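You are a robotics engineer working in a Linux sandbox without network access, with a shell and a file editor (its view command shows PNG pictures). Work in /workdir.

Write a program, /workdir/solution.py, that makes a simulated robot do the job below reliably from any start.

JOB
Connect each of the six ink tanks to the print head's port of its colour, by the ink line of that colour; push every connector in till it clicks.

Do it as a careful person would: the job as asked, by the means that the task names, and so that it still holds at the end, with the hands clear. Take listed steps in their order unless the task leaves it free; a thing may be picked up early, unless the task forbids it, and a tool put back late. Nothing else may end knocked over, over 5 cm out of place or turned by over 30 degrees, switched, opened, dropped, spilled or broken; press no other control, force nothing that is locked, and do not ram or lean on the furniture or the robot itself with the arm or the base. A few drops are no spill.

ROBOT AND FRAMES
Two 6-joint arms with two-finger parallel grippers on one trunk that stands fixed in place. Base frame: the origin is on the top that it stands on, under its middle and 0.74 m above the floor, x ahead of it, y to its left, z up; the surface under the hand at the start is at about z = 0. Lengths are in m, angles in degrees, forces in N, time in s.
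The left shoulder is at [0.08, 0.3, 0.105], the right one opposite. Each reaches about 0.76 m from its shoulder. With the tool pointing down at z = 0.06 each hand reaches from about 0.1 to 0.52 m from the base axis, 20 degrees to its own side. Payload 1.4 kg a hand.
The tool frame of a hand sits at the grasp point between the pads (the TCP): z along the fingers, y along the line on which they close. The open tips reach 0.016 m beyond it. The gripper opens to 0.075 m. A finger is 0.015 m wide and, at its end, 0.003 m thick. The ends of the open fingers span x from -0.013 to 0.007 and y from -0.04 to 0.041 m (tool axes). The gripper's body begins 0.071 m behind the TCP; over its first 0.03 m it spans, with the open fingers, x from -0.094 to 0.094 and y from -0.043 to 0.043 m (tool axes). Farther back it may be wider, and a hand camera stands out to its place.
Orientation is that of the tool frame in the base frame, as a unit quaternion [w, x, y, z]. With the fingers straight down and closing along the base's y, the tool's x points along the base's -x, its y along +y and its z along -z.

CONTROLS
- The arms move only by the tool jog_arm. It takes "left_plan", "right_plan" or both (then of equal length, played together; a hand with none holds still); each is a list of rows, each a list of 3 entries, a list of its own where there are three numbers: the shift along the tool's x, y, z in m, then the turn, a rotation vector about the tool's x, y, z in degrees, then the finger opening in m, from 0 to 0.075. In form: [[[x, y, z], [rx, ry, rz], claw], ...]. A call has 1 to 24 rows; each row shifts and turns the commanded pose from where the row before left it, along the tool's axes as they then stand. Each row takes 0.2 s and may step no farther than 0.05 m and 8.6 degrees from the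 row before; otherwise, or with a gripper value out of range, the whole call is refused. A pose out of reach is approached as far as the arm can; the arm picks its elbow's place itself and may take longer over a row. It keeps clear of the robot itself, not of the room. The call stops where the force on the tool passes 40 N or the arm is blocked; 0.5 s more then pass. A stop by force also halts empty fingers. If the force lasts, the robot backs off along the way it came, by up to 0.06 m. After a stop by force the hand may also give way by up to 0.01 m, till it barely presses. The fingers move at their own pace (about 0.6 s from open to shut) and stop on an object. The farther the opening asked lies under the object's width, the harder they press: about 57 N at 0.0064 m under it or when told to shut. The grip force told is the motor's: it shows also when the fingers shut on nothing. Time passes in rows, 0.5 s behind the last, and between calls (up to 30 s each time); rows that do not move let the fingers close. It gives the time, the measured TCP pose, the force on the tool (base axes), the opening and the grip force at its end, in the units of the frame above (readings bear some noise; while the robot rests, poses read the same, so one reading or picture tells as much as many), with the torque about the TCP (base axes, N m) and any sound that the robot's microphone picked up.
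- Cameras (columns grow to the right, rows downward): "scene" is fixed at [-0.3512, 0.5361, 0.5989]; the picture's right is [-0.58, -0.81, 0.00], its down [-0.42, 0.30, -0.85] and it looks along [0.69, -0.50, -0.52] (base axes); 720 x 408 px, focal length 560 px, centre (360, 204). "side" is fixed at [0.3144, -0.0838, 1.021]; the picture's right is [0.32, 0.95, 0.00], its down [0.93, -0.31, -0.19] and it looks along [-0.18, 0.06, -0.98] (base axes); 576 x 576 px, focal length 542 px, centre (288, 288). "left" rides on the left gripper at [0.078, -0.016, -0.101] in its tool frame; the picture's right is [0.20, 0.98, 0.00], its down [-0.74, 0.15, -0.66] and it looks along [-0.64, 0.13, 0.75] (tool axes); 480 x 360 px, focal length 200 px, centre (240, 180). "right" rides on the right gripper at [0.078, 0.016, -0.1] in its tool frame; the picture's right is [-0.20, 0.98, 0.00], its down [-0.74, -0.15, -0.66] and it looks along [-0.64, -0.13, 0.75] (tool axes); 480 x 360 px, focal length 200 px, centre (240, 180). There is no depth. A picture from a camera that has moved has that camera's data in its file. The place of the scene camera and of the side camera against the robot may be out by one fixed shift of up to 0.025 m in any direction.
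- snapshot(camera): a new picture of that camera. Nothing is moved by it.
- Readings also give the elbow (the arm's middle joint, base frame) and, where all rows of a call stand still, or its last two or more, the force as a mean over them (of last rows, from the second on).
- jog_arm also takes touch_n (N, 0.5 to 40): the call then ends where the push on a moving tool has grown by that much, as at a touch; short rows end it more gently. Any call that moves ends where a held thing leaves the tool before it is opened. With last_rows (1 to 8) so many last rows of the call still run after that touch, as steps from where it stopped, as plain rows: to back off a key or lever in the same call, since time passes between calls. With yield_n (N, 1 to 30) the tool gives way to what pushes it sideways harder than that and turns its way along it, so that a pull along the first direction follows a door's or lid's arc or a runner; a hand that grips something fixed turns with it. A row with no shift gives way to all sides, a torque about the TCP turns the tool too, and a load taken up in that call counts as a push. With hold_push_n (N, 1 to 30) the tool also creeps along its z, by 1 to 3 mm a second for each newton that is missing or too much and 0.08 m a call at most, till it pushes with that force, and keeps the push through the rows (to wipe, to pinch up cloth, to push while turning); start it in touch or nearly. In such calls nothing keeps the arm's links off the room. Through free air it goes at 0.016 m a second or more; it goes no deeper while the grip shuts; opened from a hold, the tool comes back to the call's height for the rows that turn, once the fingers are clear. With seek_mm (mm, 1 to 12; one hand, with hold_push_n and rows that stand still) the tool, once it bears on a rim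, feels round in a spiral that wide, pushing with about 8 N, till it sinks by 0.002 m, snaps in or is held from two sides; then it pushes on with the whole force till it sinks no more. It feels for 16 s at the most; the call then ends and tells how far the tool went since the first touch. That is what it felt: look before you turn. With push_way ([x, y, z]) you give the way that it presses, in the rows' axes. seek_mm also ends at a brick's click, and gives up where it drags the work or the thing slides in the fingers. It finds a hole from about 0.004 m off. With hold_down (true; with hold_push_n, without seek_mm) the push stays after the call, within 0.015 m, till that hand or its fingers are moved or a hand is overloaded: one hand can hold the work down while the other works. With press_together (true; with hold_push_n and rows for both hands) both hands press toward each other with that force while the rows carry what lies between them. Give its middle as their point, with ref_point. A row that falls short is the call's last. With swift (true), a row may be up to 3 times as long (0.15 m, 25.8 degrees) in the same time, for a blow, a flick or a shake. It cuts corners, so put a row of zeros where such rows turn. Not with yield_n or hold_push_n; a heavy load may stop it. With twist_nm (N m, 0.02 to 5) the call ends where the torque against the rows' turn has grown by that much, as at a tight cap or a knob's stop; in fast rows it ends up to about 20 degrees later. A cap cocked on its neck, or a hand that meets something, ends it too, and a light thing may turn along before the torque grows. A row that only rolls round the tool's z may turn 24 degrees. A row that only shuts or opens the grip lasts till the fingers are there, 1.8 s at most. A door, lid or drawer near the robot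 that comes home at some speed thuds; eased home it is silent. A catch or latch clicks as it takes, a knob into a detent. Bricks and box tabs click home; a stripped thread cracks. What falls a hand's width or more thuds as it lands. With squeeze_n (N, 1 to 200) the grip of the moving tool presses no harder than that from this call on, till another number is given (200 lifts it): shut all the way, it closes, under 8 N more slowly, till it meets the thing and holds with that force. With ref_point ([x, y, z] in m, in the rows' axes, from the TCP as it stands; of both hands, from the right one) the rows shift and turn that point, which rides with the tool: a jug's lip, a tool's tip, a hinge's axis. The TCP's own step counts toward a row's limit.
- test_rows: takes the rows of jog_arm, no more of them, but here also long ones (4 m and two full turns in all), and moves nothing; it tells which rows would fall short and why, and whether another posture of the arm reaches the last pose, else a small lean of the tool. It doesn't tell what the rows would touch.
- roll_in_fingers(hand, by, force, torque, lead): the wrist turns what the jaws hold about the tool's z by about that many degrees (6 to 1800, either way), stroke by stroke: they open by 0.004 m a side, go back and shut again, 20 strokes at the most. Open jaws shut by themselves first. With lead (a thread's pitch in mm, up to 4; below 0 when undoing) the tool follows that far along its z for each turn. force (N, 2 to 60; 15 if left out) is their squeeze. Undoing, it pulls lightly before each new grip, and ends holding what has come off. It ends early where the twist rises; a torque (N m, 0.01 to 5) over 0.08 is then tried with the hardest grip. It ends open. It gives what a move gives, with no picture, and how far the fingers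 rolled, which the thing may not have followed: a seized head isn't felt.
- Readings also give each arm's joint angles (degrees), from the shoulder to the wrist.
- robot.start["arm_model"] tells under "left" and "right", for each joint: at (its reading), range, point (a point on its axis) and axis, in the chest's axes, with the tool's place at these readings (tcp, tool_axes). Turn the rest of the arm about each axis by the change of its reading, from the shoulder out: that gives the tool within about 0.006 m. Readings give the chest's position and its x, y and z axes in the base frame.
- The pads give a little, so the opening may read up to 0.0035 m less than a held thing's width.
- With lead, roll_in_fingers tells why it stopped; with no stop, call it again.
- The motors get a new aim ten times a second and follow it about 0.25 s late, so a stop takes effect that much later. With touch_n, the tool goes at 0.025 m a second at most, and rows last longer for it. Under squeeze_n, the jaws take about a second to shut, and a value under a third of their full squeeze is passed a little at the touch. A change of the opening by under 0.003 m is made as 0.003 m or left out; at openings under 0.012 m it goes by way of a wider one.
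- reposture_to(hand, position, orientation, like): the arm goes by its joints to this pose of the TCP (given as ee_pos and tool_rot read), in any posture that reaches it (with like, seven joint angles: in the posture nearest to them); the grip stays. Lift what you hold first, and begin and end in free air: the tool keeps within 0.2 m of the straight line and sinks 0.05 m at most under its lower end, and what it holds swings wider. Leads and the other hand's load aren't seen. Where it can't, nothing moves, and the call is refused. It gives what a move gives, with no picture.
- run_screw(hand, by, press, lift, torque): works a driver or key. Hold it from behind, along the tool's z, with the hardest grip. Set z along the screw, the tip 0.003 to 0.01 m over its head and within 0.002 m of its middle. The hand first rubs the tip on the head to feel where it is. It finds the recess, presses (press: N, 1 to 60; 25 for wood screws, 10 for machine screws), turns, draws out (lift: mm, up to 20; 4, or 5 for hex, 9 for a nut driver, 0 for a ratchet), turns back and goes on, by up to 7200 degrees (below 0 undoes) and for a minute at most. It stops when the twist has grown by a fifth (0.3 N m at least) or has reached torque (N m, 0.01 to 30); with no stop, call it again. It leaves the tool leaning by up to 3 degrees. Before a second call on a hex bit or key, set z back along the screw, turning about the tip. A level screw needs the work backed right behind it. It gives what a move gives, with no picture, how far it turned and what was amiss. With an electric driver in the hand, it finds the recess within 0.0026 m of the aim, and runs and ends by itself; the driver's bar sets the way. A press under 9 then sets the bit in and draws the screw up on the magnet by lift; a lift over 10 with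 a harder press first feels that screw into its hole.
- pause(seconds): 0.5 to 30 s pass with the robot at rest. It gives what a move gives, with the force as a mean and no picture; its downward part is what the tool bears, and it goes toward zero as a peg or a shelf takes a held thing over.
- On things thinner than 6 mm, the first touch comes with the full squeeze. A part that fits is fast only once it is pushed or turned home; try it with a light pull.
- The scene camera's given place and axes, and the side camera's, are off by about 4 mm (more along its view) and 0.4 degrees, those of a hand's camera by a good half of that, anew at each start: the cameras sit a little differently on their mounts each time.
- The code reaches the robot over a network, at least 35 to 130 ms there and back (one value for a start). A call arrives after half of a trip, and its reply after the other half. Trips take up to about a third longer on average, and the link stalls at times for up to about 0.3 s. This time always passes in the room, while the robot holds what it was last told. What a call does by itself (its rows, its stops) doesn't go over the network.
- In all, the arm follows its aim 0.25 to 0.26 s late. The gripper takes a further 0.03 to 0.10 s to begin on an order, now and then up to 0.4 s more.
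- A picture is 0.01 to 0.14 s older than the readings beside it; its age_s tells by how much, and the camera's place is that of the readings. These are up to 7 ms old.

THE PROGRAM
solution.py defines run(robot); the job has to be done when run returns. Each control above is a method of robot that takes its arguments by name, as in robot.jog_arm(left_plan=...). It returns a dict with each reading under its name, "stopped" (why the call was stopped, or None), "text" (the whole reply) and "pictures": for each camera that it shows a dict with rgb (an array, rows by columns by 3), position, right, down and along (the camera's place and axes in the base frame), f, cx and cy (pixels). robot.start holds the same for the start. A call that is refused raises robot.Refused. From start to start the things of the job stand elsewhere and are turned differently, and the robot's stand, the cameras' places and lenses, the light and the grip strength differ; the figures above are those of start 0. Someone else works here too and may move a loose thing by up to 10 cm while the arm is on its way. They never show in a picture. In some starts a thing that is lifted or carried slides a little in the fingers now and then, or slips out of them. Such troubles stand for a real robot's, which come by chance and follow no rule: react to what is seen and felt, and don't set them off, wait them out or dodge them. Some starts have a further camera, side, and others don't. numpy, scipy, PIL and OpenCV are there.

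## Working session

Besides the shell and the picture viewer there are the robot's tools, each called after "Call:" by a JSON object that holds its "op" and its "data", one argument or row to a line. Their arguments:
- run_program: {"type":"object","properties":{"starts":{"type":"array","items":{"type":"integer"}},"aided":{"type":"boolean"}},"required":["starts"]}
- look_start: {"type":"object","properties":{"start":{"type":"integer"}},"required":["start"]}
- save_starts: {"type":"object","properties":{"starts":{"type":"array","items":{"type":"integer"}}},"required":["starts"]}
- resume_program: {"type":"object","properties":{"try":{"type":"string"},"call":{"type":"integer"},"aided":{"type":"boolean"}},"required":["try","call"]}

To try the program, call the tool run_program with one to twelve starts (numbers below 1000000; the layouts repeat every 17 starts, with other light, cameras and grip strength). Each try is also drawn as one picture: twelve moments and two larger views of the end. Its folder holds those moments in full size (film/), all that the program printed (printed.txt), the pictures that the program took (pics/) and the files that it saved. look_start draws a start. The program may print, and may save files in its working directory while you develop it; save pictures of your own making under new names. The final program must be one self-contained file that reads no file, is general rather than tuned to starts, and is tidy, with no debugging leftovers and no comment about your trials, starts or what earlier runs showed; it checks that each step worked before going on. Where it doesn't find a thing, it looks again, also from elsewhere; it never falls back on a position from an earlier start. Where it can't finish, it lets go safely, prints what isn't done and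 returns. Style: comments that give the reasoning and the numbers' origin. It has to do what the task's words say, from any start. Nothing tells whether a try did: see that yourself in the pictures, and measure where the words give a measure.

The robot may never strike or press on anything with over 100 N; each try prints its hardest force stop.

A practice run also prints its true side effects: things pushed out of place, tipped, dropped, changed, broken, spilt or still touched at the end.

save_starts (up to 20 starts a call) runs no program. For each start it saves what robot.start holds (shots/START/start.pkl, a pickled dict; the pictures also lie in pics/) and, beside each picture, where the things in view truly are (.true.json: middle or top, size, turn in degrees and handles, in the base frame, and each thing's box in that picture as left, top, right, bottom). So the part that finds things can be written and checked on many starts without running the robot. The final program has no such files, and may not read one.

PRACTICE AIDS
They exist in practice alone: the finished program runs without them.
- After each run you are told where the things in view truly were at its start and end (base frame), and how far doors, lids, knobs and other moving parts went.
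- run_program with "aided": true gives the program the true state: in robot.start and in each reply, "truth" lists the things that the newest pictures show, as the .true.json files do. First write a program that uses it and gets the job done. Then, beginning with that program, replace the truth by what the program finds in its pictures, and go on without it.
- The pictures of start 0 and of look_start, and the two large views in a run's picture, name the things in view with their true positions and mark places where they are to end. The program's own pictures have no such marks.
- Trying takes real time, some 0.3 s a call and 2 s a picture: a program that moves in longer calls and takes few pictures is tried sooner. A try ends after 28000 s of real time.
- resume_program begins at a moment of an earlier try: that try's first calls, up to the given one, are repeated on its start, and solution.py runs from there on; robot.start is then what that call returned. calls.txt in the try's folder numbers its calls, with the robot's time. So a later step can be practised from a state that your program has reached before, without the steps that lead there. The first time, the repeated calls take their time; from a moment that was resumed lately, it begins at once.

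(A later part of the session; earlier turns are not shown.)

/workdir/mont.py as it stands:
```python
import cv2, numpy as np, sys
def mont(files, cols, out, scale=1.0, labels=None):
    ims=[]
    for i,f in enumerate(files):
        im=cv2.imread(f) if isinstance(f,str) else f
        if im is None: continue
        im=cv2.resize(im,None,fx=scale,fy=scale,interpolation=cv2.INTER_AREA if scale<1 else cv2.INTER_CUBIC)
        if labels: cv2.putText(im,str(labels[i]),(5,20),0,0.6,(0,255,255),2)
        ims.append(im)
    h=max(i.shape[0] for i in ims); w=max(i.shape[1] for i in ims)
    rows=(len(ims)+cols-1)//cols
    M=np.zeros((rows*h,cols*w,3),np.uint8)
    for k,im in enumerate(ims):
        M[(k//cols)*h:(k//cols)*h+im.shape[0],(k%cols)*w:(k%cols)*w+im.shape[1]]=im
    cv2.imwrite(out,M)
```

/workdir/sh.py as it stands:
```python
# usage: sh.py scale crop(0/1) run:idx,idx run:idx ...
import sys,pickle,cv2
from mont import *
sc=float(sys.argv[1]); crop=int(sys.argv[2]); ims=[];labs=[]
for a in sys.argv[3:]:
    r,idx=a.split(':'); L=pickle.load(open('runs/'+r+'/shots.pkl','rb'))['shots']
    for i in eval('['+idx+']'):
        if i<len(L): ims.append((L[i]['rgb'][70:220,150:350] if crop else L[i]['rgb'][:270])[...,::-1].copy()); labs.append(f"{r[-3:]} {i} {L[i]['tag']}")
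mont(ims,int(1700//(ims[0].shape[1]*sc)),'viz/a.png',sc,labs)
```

View /workdir/viz/a.png

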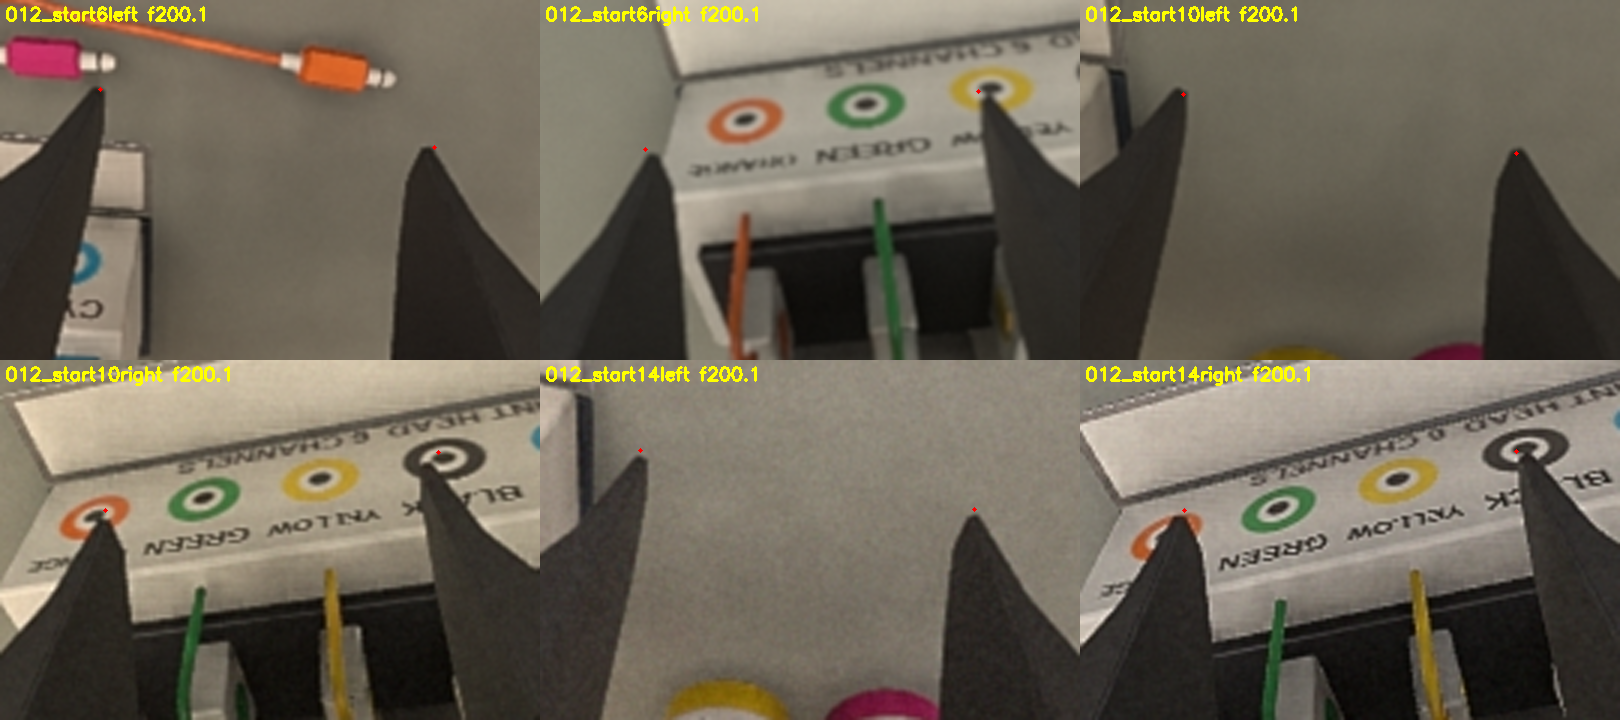

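```bash
cd /workdir; python3 sh.py 1.17 0 012_start10:36,37,38,30,31,34,35 012_start1:44,45 012_start14:50,51,52
```

```text
(no output)
```

View /workdir/viz/a.png

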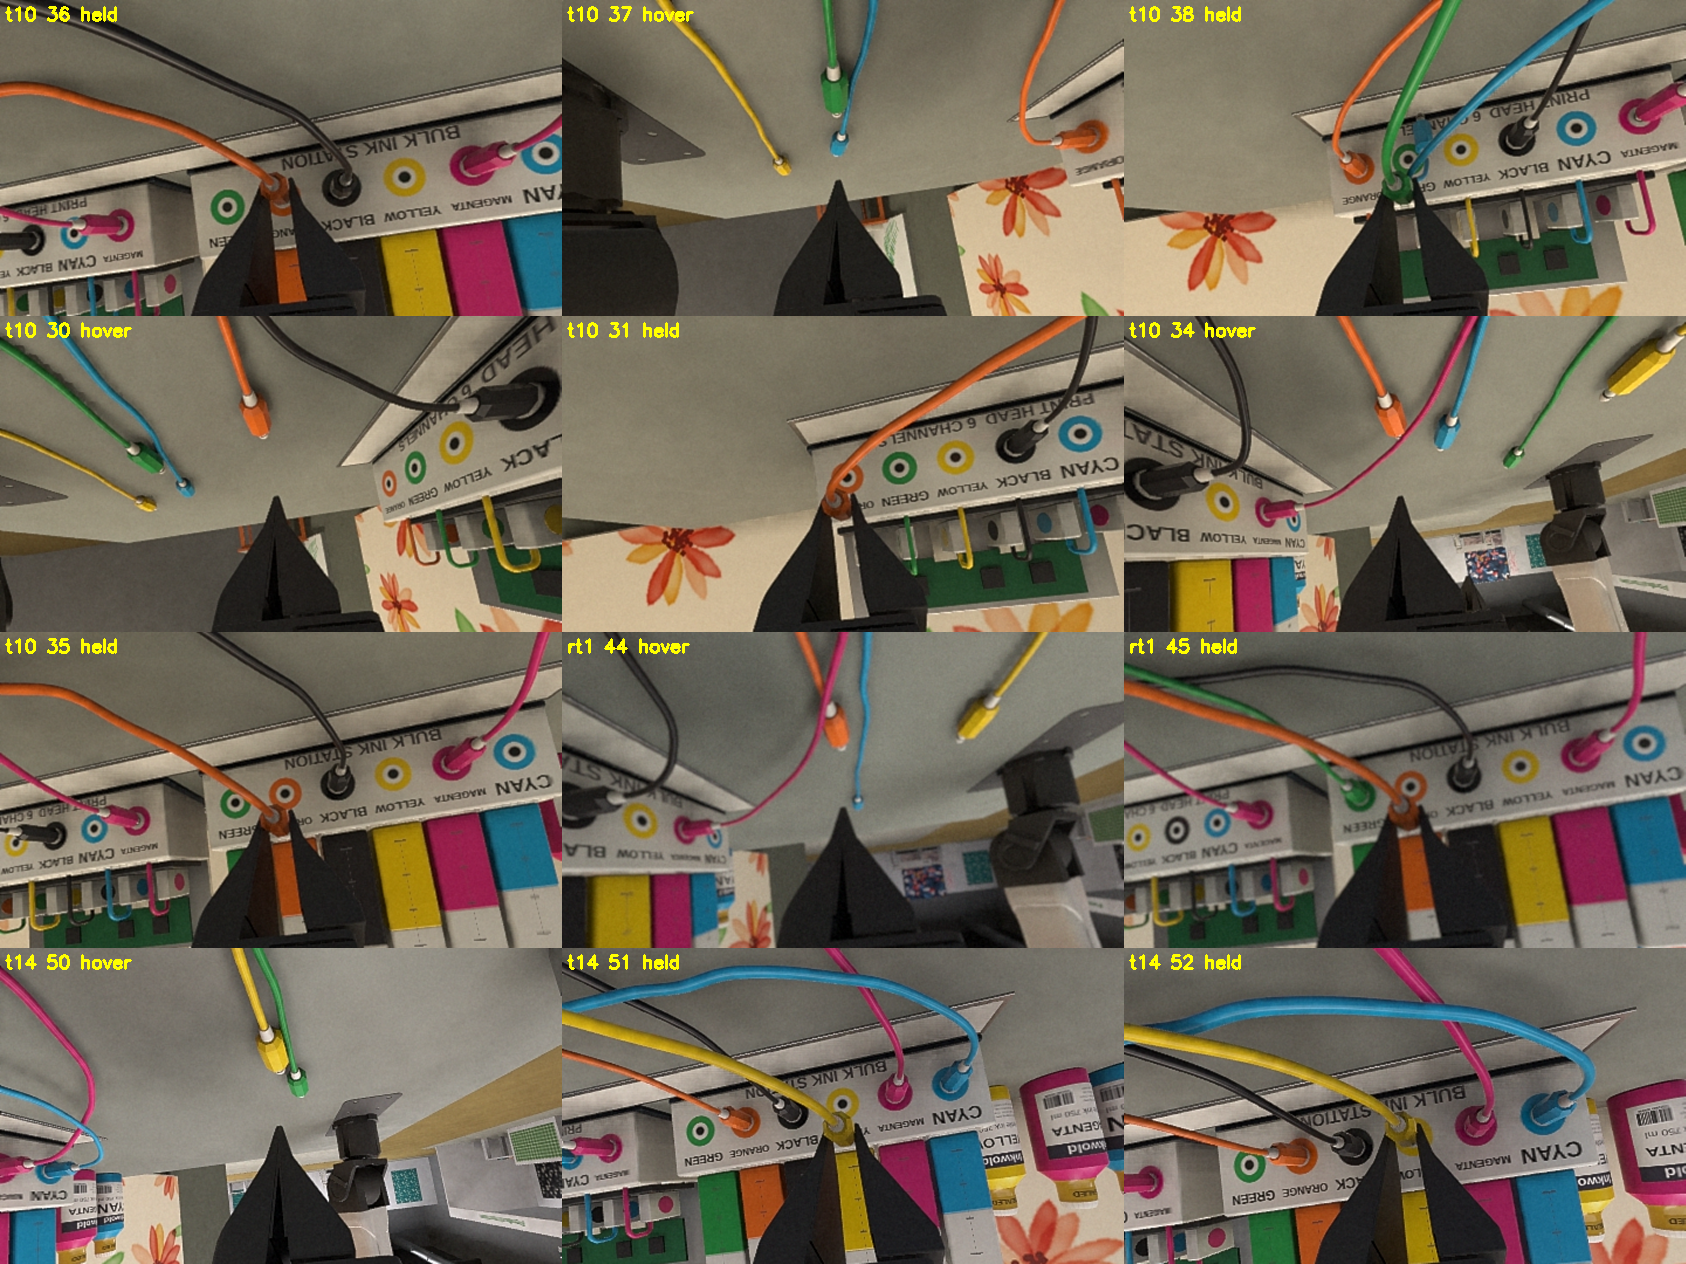

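```bash
cd /workdir && ls && wc -l src/*.py && cat mk.sh && cat e6.py && cat ed.py && cat src/00_head.py src/10_kin.py src/20_calib.py
```

```text
cal0.pkl
cal0.py
cal1.py
cal12.pkl
cal5.pkl
dev.py
dev.txt
dev2.py
devlib.py
devload.py
e1.py
e2.py
e3.py
e4.py
e5.py
e6.py
e7.py
e8.py
ed.py
fake.py
g.py
k.py
kin.py
lg.py
lg.sh
ls_shots.py
mk.sh
mont.py
pd0.py
pics
pushstat.py
pushstat2.py
resume.py
runs
sh.py
shots
showlog.py
solution.py
src
src_v2
start0
t1.py
t10.py
t11.py
t12.py
t13.py
t14.py
t15.py
t16.py
t17.py
t18.py
t19.py
t2.py
t20.py
t21.py
t22.py
t23.py
t24.py
t25.py
t3.py
t4.py
t5.py
t6.py
t7.py
t8.py
t9.py
v1_solution.py
v2a_solution.py
viz
    3 src/00_head.py
  129 src/10_kin.py
  219 src/20_calib.py
  186 src/30_ports.py
  253 src/40_connectors.py
  112 src/45_table.py
  220 src/50_motion.py
  208 src/60_plan.py
  148 src/65_plug.py
  390 src/70_job.py
 1868 total
#!/bin/bash
cd /workdir; cat src/[0-7]*.py dev.py "$@" > solution.py && python3 -c "import solution" && echo built
def run(robot):
    job=Job(robot)
    try: job.run()
    except Exception:
        import traceback; log(traceback.format_exc()); print(traceback.format_exc()[-600:])
    finally: save_shots(job.cell)
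def sub(f,old,new):
    f='src/'+f if '/' not in f else f
    s=open(f).read(); assert s.count(old)==1,(f,old[:50],s.count(old)); open(f,'w').write(s.replace(old,new))
def between(f,a,b,new):
    f='src/'+f if '/' not in f else f
    s=open(f).read(); assert s.count(a)==1,(f,a,s.count(a)); i=s.index(a); j=s.index(b,i) if b else len(s); open(f,'w').write(s[:i]+new+s[j:])
import cv2
import numpy as np
from scipy.spatial.transform import Rotation
# --------------------------------------------------------------------------- geometry

UP = np.array([0.0, 0.0, 1.0])
SIDE = {"left": 1, "right": -1}


def unit(v):
    return v / np.linalg.norm(v, axis=-1, keepdims=True)


def wrap(angle):
    return (angle + np.pi) % (2 * np.pi) - np.pi


def level(angle):
    """The horizontal unit vector(s) at this heading."""
    return np.stack([np.cos(angle), np.sin(angle), np.zeros_like(angle)], -1)


def heading_of(v):
    return np.arctan2(v[..., 1], v[..., 0])


def about(axis, angle):
    """Rotation matrices about the coordinate axis 0, 1 or 2."""
    c, s = np.cos(angle), np.sin(angle)
    m = np.zeros(np.shape(angle) + (3, 3))
    i, j = (axis + 1) % 3, (axis + 2) % 3
    m[..., axis, axis] = 1
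    m[..., i, i], m[..., i, j], m[..., j, i], m[..., j, j] = c, -s, s, c
    return m


def turn(rotvec):
    return cv2.Rodrigues(np.asarray(rotvec, float))[0]


def rotvec_of(matrix):
    return Rotation.from_matrix(matrix).as_rotvec()


def tool_rot(yaw, tilt):
    """Fingers down, then swung forward by tilt toward the heading yaw; the camera trails."""
    yaw, tilt = np.broadcast_arrays(yaw, tilt)
    return about(2, yaw) @ about(1, np.pi - tilt)


def yaw_tilt(rot):
    return heading_of(rot[:, 1]) - np.pi / 2, np.arctan2(-rot[2, 0], -rot[2, 2])


class Chain:
    """One arm in closed form, with its sizes taken from the robot's own arm model.

    Joints (rad): base yaw, shoulder, elbow, wrist pitch, wrist yaw, roll. All methods
    take any number of poses at once.
    """

    def __init__(self, model, chest):
        point = np.array(model["point"]) + chest
        at = np.radians(model["at"])
        limits = np.radians(model["range"])
        axes = np.array(model["tool_axes"]).T
        self.base = np.r_[point[0, :2], 0.0]
        self.shoulder = np.array([np.hypot(*(point[1] - point[0])[:2]), 0.0, point[1, 2]])
        fore = point[4] - point[3]
        self.upper, self.fore = np.linalg.norm(point[3] - point[1]), np.linalg.norm(fore)
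        self.crook = at[1] + at[3] - np.arctan2(np.hypot(*fore[:2]), fore[2])
        wrist = point[6] + axes[:, 2] * ((point[5] - point[6]) @ axes[:, 2])
        self.palm = np.linalg.norm(wrist - point[4])
        self.tcp = axes.T @ (np.array(model["tcp"]) + chest - wrist)
        limits[4 + 1] -= np.pi / 2  # the wrist yaw reads 90 degrees when straight
        limits[0] = np.abs(limits[0]).min() * np.array([-1, 1])
        self.low, self.high = limits[[0, 1, 3, 4, 5, 6]].T

    def links(self, q):
        """Points on the six joint axes, those axes, and the tool's position and rotation."""
        q = np.moveaxis(np.asarray(q), -1, 0)
        base = about(2, q[0])
        forearm = base @ about(1, q[1] + q[2] - self.crook)
        palm = base @ about(1, q[1] + q[2] + q[3])
        rot = palm @ about(0, q[4]) @ about(2, q[5])
        shoulder = self.base + base @ self.shoulder
        elbow = shoulder + self.upper * (base @ about(1, q[1]))[..., 2]
        pitch = elbow + self.fore * forearm[..., 2]
        wrist = pitch + self.palm * palm[..., 2]
        points = np.stack([self.base + 0 * wrist, shoulder, elbow, pitch, wrist, wrist], -2)
        axes = np.stack([base[..., 2]] + [base[..., 1]] * 3 + [palm[..., 0], rot[..., 2]], -2)
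        return points, axes, wrist + rot @ self.tcp, rot

    def pose(self, q):
        return self.links(q)[2:]

    def joints(self, pos, rot):
        """The joint angles for a tool pose; out of reach the elbow comes out of its range."""
        wrist = pos - rot @ self.tcp - self.base
        yaw = heading_of(wrist)
        local = about(2, -yaw) @ rot
        total = np.arctan2(local[..., 0, 2], local[..., 2, 2]) % (2 * np.pi)
        wrist_yaw = -np.arcsin(np.clip(local[..., 1, 2], -1, 1))
        roll = np.arctan2(local[..., 1, 0], local[..., 1, 1])
        out = np.hypot(wrist[..., 0], wrist[..., 1]) - self.shoulder[0] - self.palm * np.sin(total)
        up = wrist[..., 2] - self.shoulder[2] - self.palm * np.cos(total)
        cos = (out**2 + up**2 - self.upper**2 - self.fore**2) / (2 * self.upper * self.fore)
        bend = np.where(cos < 1, np.arccos(np.clip(cos, -1, 1)), -1.0)
        shoulder = np.arctan2(out, up) - np.arctan2(
            self.fore * np.sin(bend), self.upper + self.fore * np.cos(bend))
        elbow = bend + self.crook
        return np.stack([yaw, shoulder, elbow, total - shoulder - elbow, wrist_yaw, roll], -1)

    def slack(self, q):
        """How far the tightest joint is from its stop; a nearly straight elbow counts too."""
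        to_stop = np.minimum(q - self.low, self.high - q).min(-1)
        return np.minimum(to_stop, q[..., 2] - self.crook - np.radians(20))

    def jacobian(self, q, point):
        """6 x 6: the motion and the turn of a point on the tool for each joint."""
        points, axes, _, _ = self.links(q)
        return np.vstack([np.cross(axes, point - points).T, axes.T])

    def weight_torques(self, q):
        """Gravity's torque on each joint, from rough link masses; only its pattern matters."""
        points, axes, pos, rot = self.links(q)
        centres = np.stack([(points[1] + points[2]) / 2, (points[2] + points[3]) / 2, points[4],
                            points[4], pos + rot @ [-0.04, 0, -0.08]])
        weights = -9.81 * np.outer([1.2, 0.9, 0.4, 0.4, 0.6], UP)
        moments = np.cross(centres[None] - points[:, None], weights[None])
        carried = np.triu(np.ones((6, 5)), -1)
        return np.einsum("jkd,jd,jk->j", moments, axes, carried)
# --------------------------------------------------------------------------- self-calibration

PORT_PITCH = 0.046   # centre to centre, on both boxes; measured in pictures
PORT_Z = 0.040       # height of the ports over the table
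NEAREST_FRONT = 0.41  # x of the boxes' fronts, to be safe until they are measured
RING_OUT, RING_IN = 0.0140, 0.0080  # radii of the coloured ring round a port

# What the motors' readings miss, joint by joint, as mean and spread in degrees: a fixed offset,
# and the give per N m of load. The last row is the camera's seat on its mount (mm, degrees).
ERROR_MEAN = np.array([[0.0] * 6, [0.06, 0.06, 0.06, 0.25, 0.25, 0.25], [0.0] * 6])
ERROR_SPREAD = np.array([[2.0] * 6, [0.01, 0.05, 0.1, 0.3, 0.4, 0.4], [3.0, 3.0, 3.0, 0.3, 0.3, 0.3]])
ERROR_UNIT = np.array([[np.pi / 180] * 6] * 2 + [[0.001] * 3 + [np.pi / 180] * 3])
PLAY = np.radians([0.15, 0.1, 0.1, 0.2, 0.3, 0.5])  # what differs from one picture to the next
FINGERTIP = np.array([0.0053, 0.0, 0.016])          # the apex that shut fingers show to their camera; tool axes


def camera_axes(picture):
    axes = np.array([picture["right"], picture["down"], picture["along"]]).T
    return Rotation.from_matrix(axes).as_matrix()


def read_pose(reply, hand):
    w, x, y, z = reply[hand + "_tool_rot"]
    return np.array(reply[hand + "_ee_pos"]), Rotation.from_quat([x, y, z, w]).as_matrix()


class Arm:
    """An arm's chain, its camera's mount and the estimate of its reading errors."""

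    def __init__(self, start, hand):
        self.hand = hand
        self.chain = Chain(start["arm_model"][hand], np.array(start["chest position"]))
        pos, rot = read_pose(start, hand)
        picture = start["pictures"][hand]
        self.mount_pos = rot.T @ (np.array(picture["position"]) - pos)
        self.mount_rot = rot.T @ camera_axes(picture)
        self.errors = ERROR_MEAN * ERROR_UNIT
        self.fingertip = (FINGERTIP - self.mount_pos) @ self.mount_rot  # in the camera's axes

    def error_terms(self, q):
        return np.array([np.ones(6), self.chain.weight_torques(q)])

    def joint_error(self, q):
        return (self.error_terms(q) * self.errors[:2]).sum(0)

    def true_joints(self, read_q):
        return read_q + self.joint_error(read_q)

    def read_joints(self, true_q):
        """What the motors must read for the arm to truly stand at these angles."""
        return true_q - self.joint_error(true_q - self.joint_error(true_q))

    def camera_in_tool(self):
        return self.mount_pos + self.errors[2, :3], turn(self.errors[2, 3:]) @ self.mount_rot

    def finger_shift(self):
        """How far the fingers are from their nominal place in tool axes, judged from the fitted camera."""
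        pos, rot = self.camera_in_tool()
        return pos + rot @ self.fingertip - FINGERTIP

    def measure_fingertip(self, shots):
        """Shut fingers are the one dark wedge that stays put in all pictures of their hand."""
        centre, scale = shots[0].centre, shots[0].f / self.fingertip[2]
        left, top = np.round(centre + scale * self.fingertip[:2]).astype(int) - [20, 12]
        light = np.percentile([shot.rgb[top:top + 32, left:left + 41].max(2) for shot in shots], 80, axis=0)
        dark = light < (light.min() + np.median(light[:8])) / 2
        above = np.flatnonzero(dark.sum(1) < 3)
        if len(above) and 3 < above[-1] < 22:
            column = np.nonzero(dark[above[-1] + 1:above[-1] + 6])[1].mean()
            self.fingertip[:2] = ([left + column, top + above[-1] + 0.5] - centre) / scale


class Shot:
    """A hand camera's picture with the best estimate of where it was taken from."""

    def __init__(self, arm, picture, opening):
        self.arm, self.opening = arm, opening
        self.rgb = np.ascontiguousarray(picture["rgb"], dtype=np.uint8)
        self.f = picture["f"]
        self.centre = np.array([picture["cx"], picture["cy"]]) - 0.5
        rot = camera_axes(picture) @ arm.mount_rot.T
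        self.q = arm.chain.joints(np.array(picture["position"]) - rot @ arm.mount_pos, rot)
        self.terms = arm.error_terms(self.q)
        self.rings = []  # (box, slot, pixel, 2 x 2 weight)
        self.place()

    def place(self, play=0.0):
        self.true_q = self.q + (self.terms * self.arm.errors[:2]).sum(0) + play
        self.tool_pos, self.tool_rot = self.arm.chain.pose(self.true_q)
        pos, rot = self.arm.camera_in_tool()
        self.pos, self.rot = self.tool_pos + self.tool_rot @ pos, self.tool_rot @ rot

    def from_tool(self, points):
        return self.tool_pos + points @ self.tool_rot.T

    def depth(self, points):
        return (points - self.pos) @ self.rot[:, 2]

    def project(self, points):
        local = (points - self.pos) @ self.rot
        return self.centre + self.f * local[..., :2] / np.maximum(local[..., 2:], 1e-3)

    def rays(self, pixels):
        xy = (np.asarray(pixels, float) - self.centre) / self.f
        return np.concatenate([xy, np.ones_like(xy[..., :1])], -1) @ self.rot.T

    def on_plane(self, pixels, point, normal):
        rays = self.rays(pixels)
        return self.pos + rays * (((point - self.pos) @ normal) / (rays @ normal))[..., None]

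    def inside(self, pixels, border=0):
        height, width = self.rgb.shape[:2]
        return ((pixels >= border) & (pixels <= [width - 1 - border, height - 1 - border])).all(-1)

    def slope(self, point):
        """2 x 3: how a point's pixel moves with the point."""
        x, y, z = (point - self.pos) @ self.rot
        return self.f / z * np.array([[1, 0, -x / z], [0, 1, -y / z]]) @ self.rot.T

    def camera_slope(self, point):
        """2 x 6: how a point's pixel moves with a shift and a turn of the camera."""
        slope = self.slope(point)
        return np.hstack([-slope, np.cross(slope, point - self.pos)])


def sample(image, pixels, outside=0.0):
    """Bilinear values of an image at any array of pixels."""
    grid = np.clip(pixels, -9, 9999).astype(np.float32).reshape(-1, pixels.shape[-2], 2)
    values = cv2.remap(image, grid, None, cv2.INTER_LINEAR, borderValue=(outside,) * 4)
    return values.reshape(pixels.shape[:-1] + image.shape[2:])


class Rig:
    """Both arms' errors and the two rows of ports, fitted to every picture that shows ports.

    Box 0 is the one on the robot's left, box 1 the one on its right; slots count from the
    left. A box is (x, y, yaw) of the middle of its row of ports.
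    """

    def __init__(self, start):
        self.arms = {hand: Arm(start, hand) for hand in SIDE}
        self.boxes = None
        self.colours = None  # [box][slot]
        self.tanks = None    # the box that carries the tanks
        self.shots = []

    def port(self, box, slot):
        x, y, yaw = self.boxes[box]
        return np.array([x, y, PORT_Z]) + (2.5 - slot) * PORT_PITCH * level(yaw + np.pi / 2)

    def inward(self, box):
        return level(self.boxes[box, 2])

    def before_fronts(self, points):
        """How far points lie on the robot's side of the boxes' fronts."""
        if self.boxes is None:
            return NEAREST_FRONT - points[..., 0]
        gaps = [(np.r_[self.boxes[box, :2], 0.0] - points) @ self.inward(box) for box in (0, 1)]
        return np.where(points[..., 1] > self.boxes[:, 1].mean(), *gaps)

    def ring_rows(self, shot):
        """Weighted pixel errors of a picture's rings, and their slopes by joints and unknowns."""
        first = 18 * (shot.arm.hand == "right")
        joints = shot.arm.chain.jacobian(shot.true_q, shot.pos)
        mount = np.kron(np.eye(2), shot.tool_rot)
        errors, by_joint, by_unknown = [], [], []
        for box, slot, pixel, weight in shot.rings:
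            port = self.port(box, slot)
            by_camera = weight @ shot.camera_slope(port)
            row = np.zeros((2, 42))
            row[:, first:first + 12] = np.hstack([by_camera @ joints * term for term in shot.terms])
            row[:, first + 12:first + 18] = by_camera @ mount
            swing = -(2.5 - slot) * PORT_PITCH * self.inward(box)
            row[:, 36 + 3 * box:39 + 3 * box] = weight @ shot.slope(port) @ np.c_[np.eye(3)[:, :2], swing]
            errors.append(weight @ (pixel - shot.project(port)))
            by_joint.append(by_camera @ joints)
            by_unknown.append(row)
        return np.concatenate(errors), np.vstack(by_joint), np.vstack(by_unknown)

    @staticmethod
    def own_play(errors, by_joint, play=PLAY):
        """A picture's own joint play, and a weight for each row that mutes stray rings."""
        weight = np.ones(len(errors))
        for _ in range(4):
            rows = by_joint * weight[:, None]
            found = np.linalg.solve(rows.T @ rows + np.diag(play**-2.0), rows.T @ (errors * weight))
            left = ((errors - by_joint @ found).reshape(-1, 2) ** 2).sum(1)
            weight = np.repeat((1 + left / 6) ** -0.5, 2)
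        return found, weight

    def settle(self, shot, play=PLAY):
        """Place one picture by the model and its own rings."""
        shot.place()
        if shot.rings:
            shot.place(self.own_play(*self.ring_rows(shot)[:2], play)[0])

    def solve(self, rounds=2):
        """Gauss-Newton over all pictures, each one's own play taken out."""
        arms = list(self.arms.values())
        mean, spread = np.tile((ERROR_MEAN * ERROR_UNIT).ravel(), 2), np.tile((ERROR_SPREAD * ERROR_UNIT).ravel(), 2)
        for _ in range(rounds):
            now = np.concatenate([arm.errors.ravel() for arm in arms])
            normal = np.diag(np.r_[spread**-2.0, np.ones(6)])
            pull = np.r_[(mean - now) / spread**2, np.zeros(6)]
            for shot in self.shots:
                shot.place()
                if shot.rings:
                    errors, by_joint, rows = self.ring_rows(shot)
                    weight = self.own_play(errors, by_joint)[1]
                    errors, by_joint, rows = errors * weight, by_joint * weight[:, None], rows * weight[:, None]
                    information = np.linalg.inv(np.eye(len(errors)) + (by_joint * PLAY**2) @ by_joint.T)
                    normal += rows.T @ information @ rows
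                    pull += rows.T @ information @ errors
            step = np.linalg.solve(normal, pull)
            for arm, change in zip(arms, step[:36].reshape(2, 3, 6)):
                arm.errors = arm.errors + change
            self.boxes = self.boxes + step[36:].reshape(2, 3)
        for shot in self.shots:
            self.settle(shot)
```

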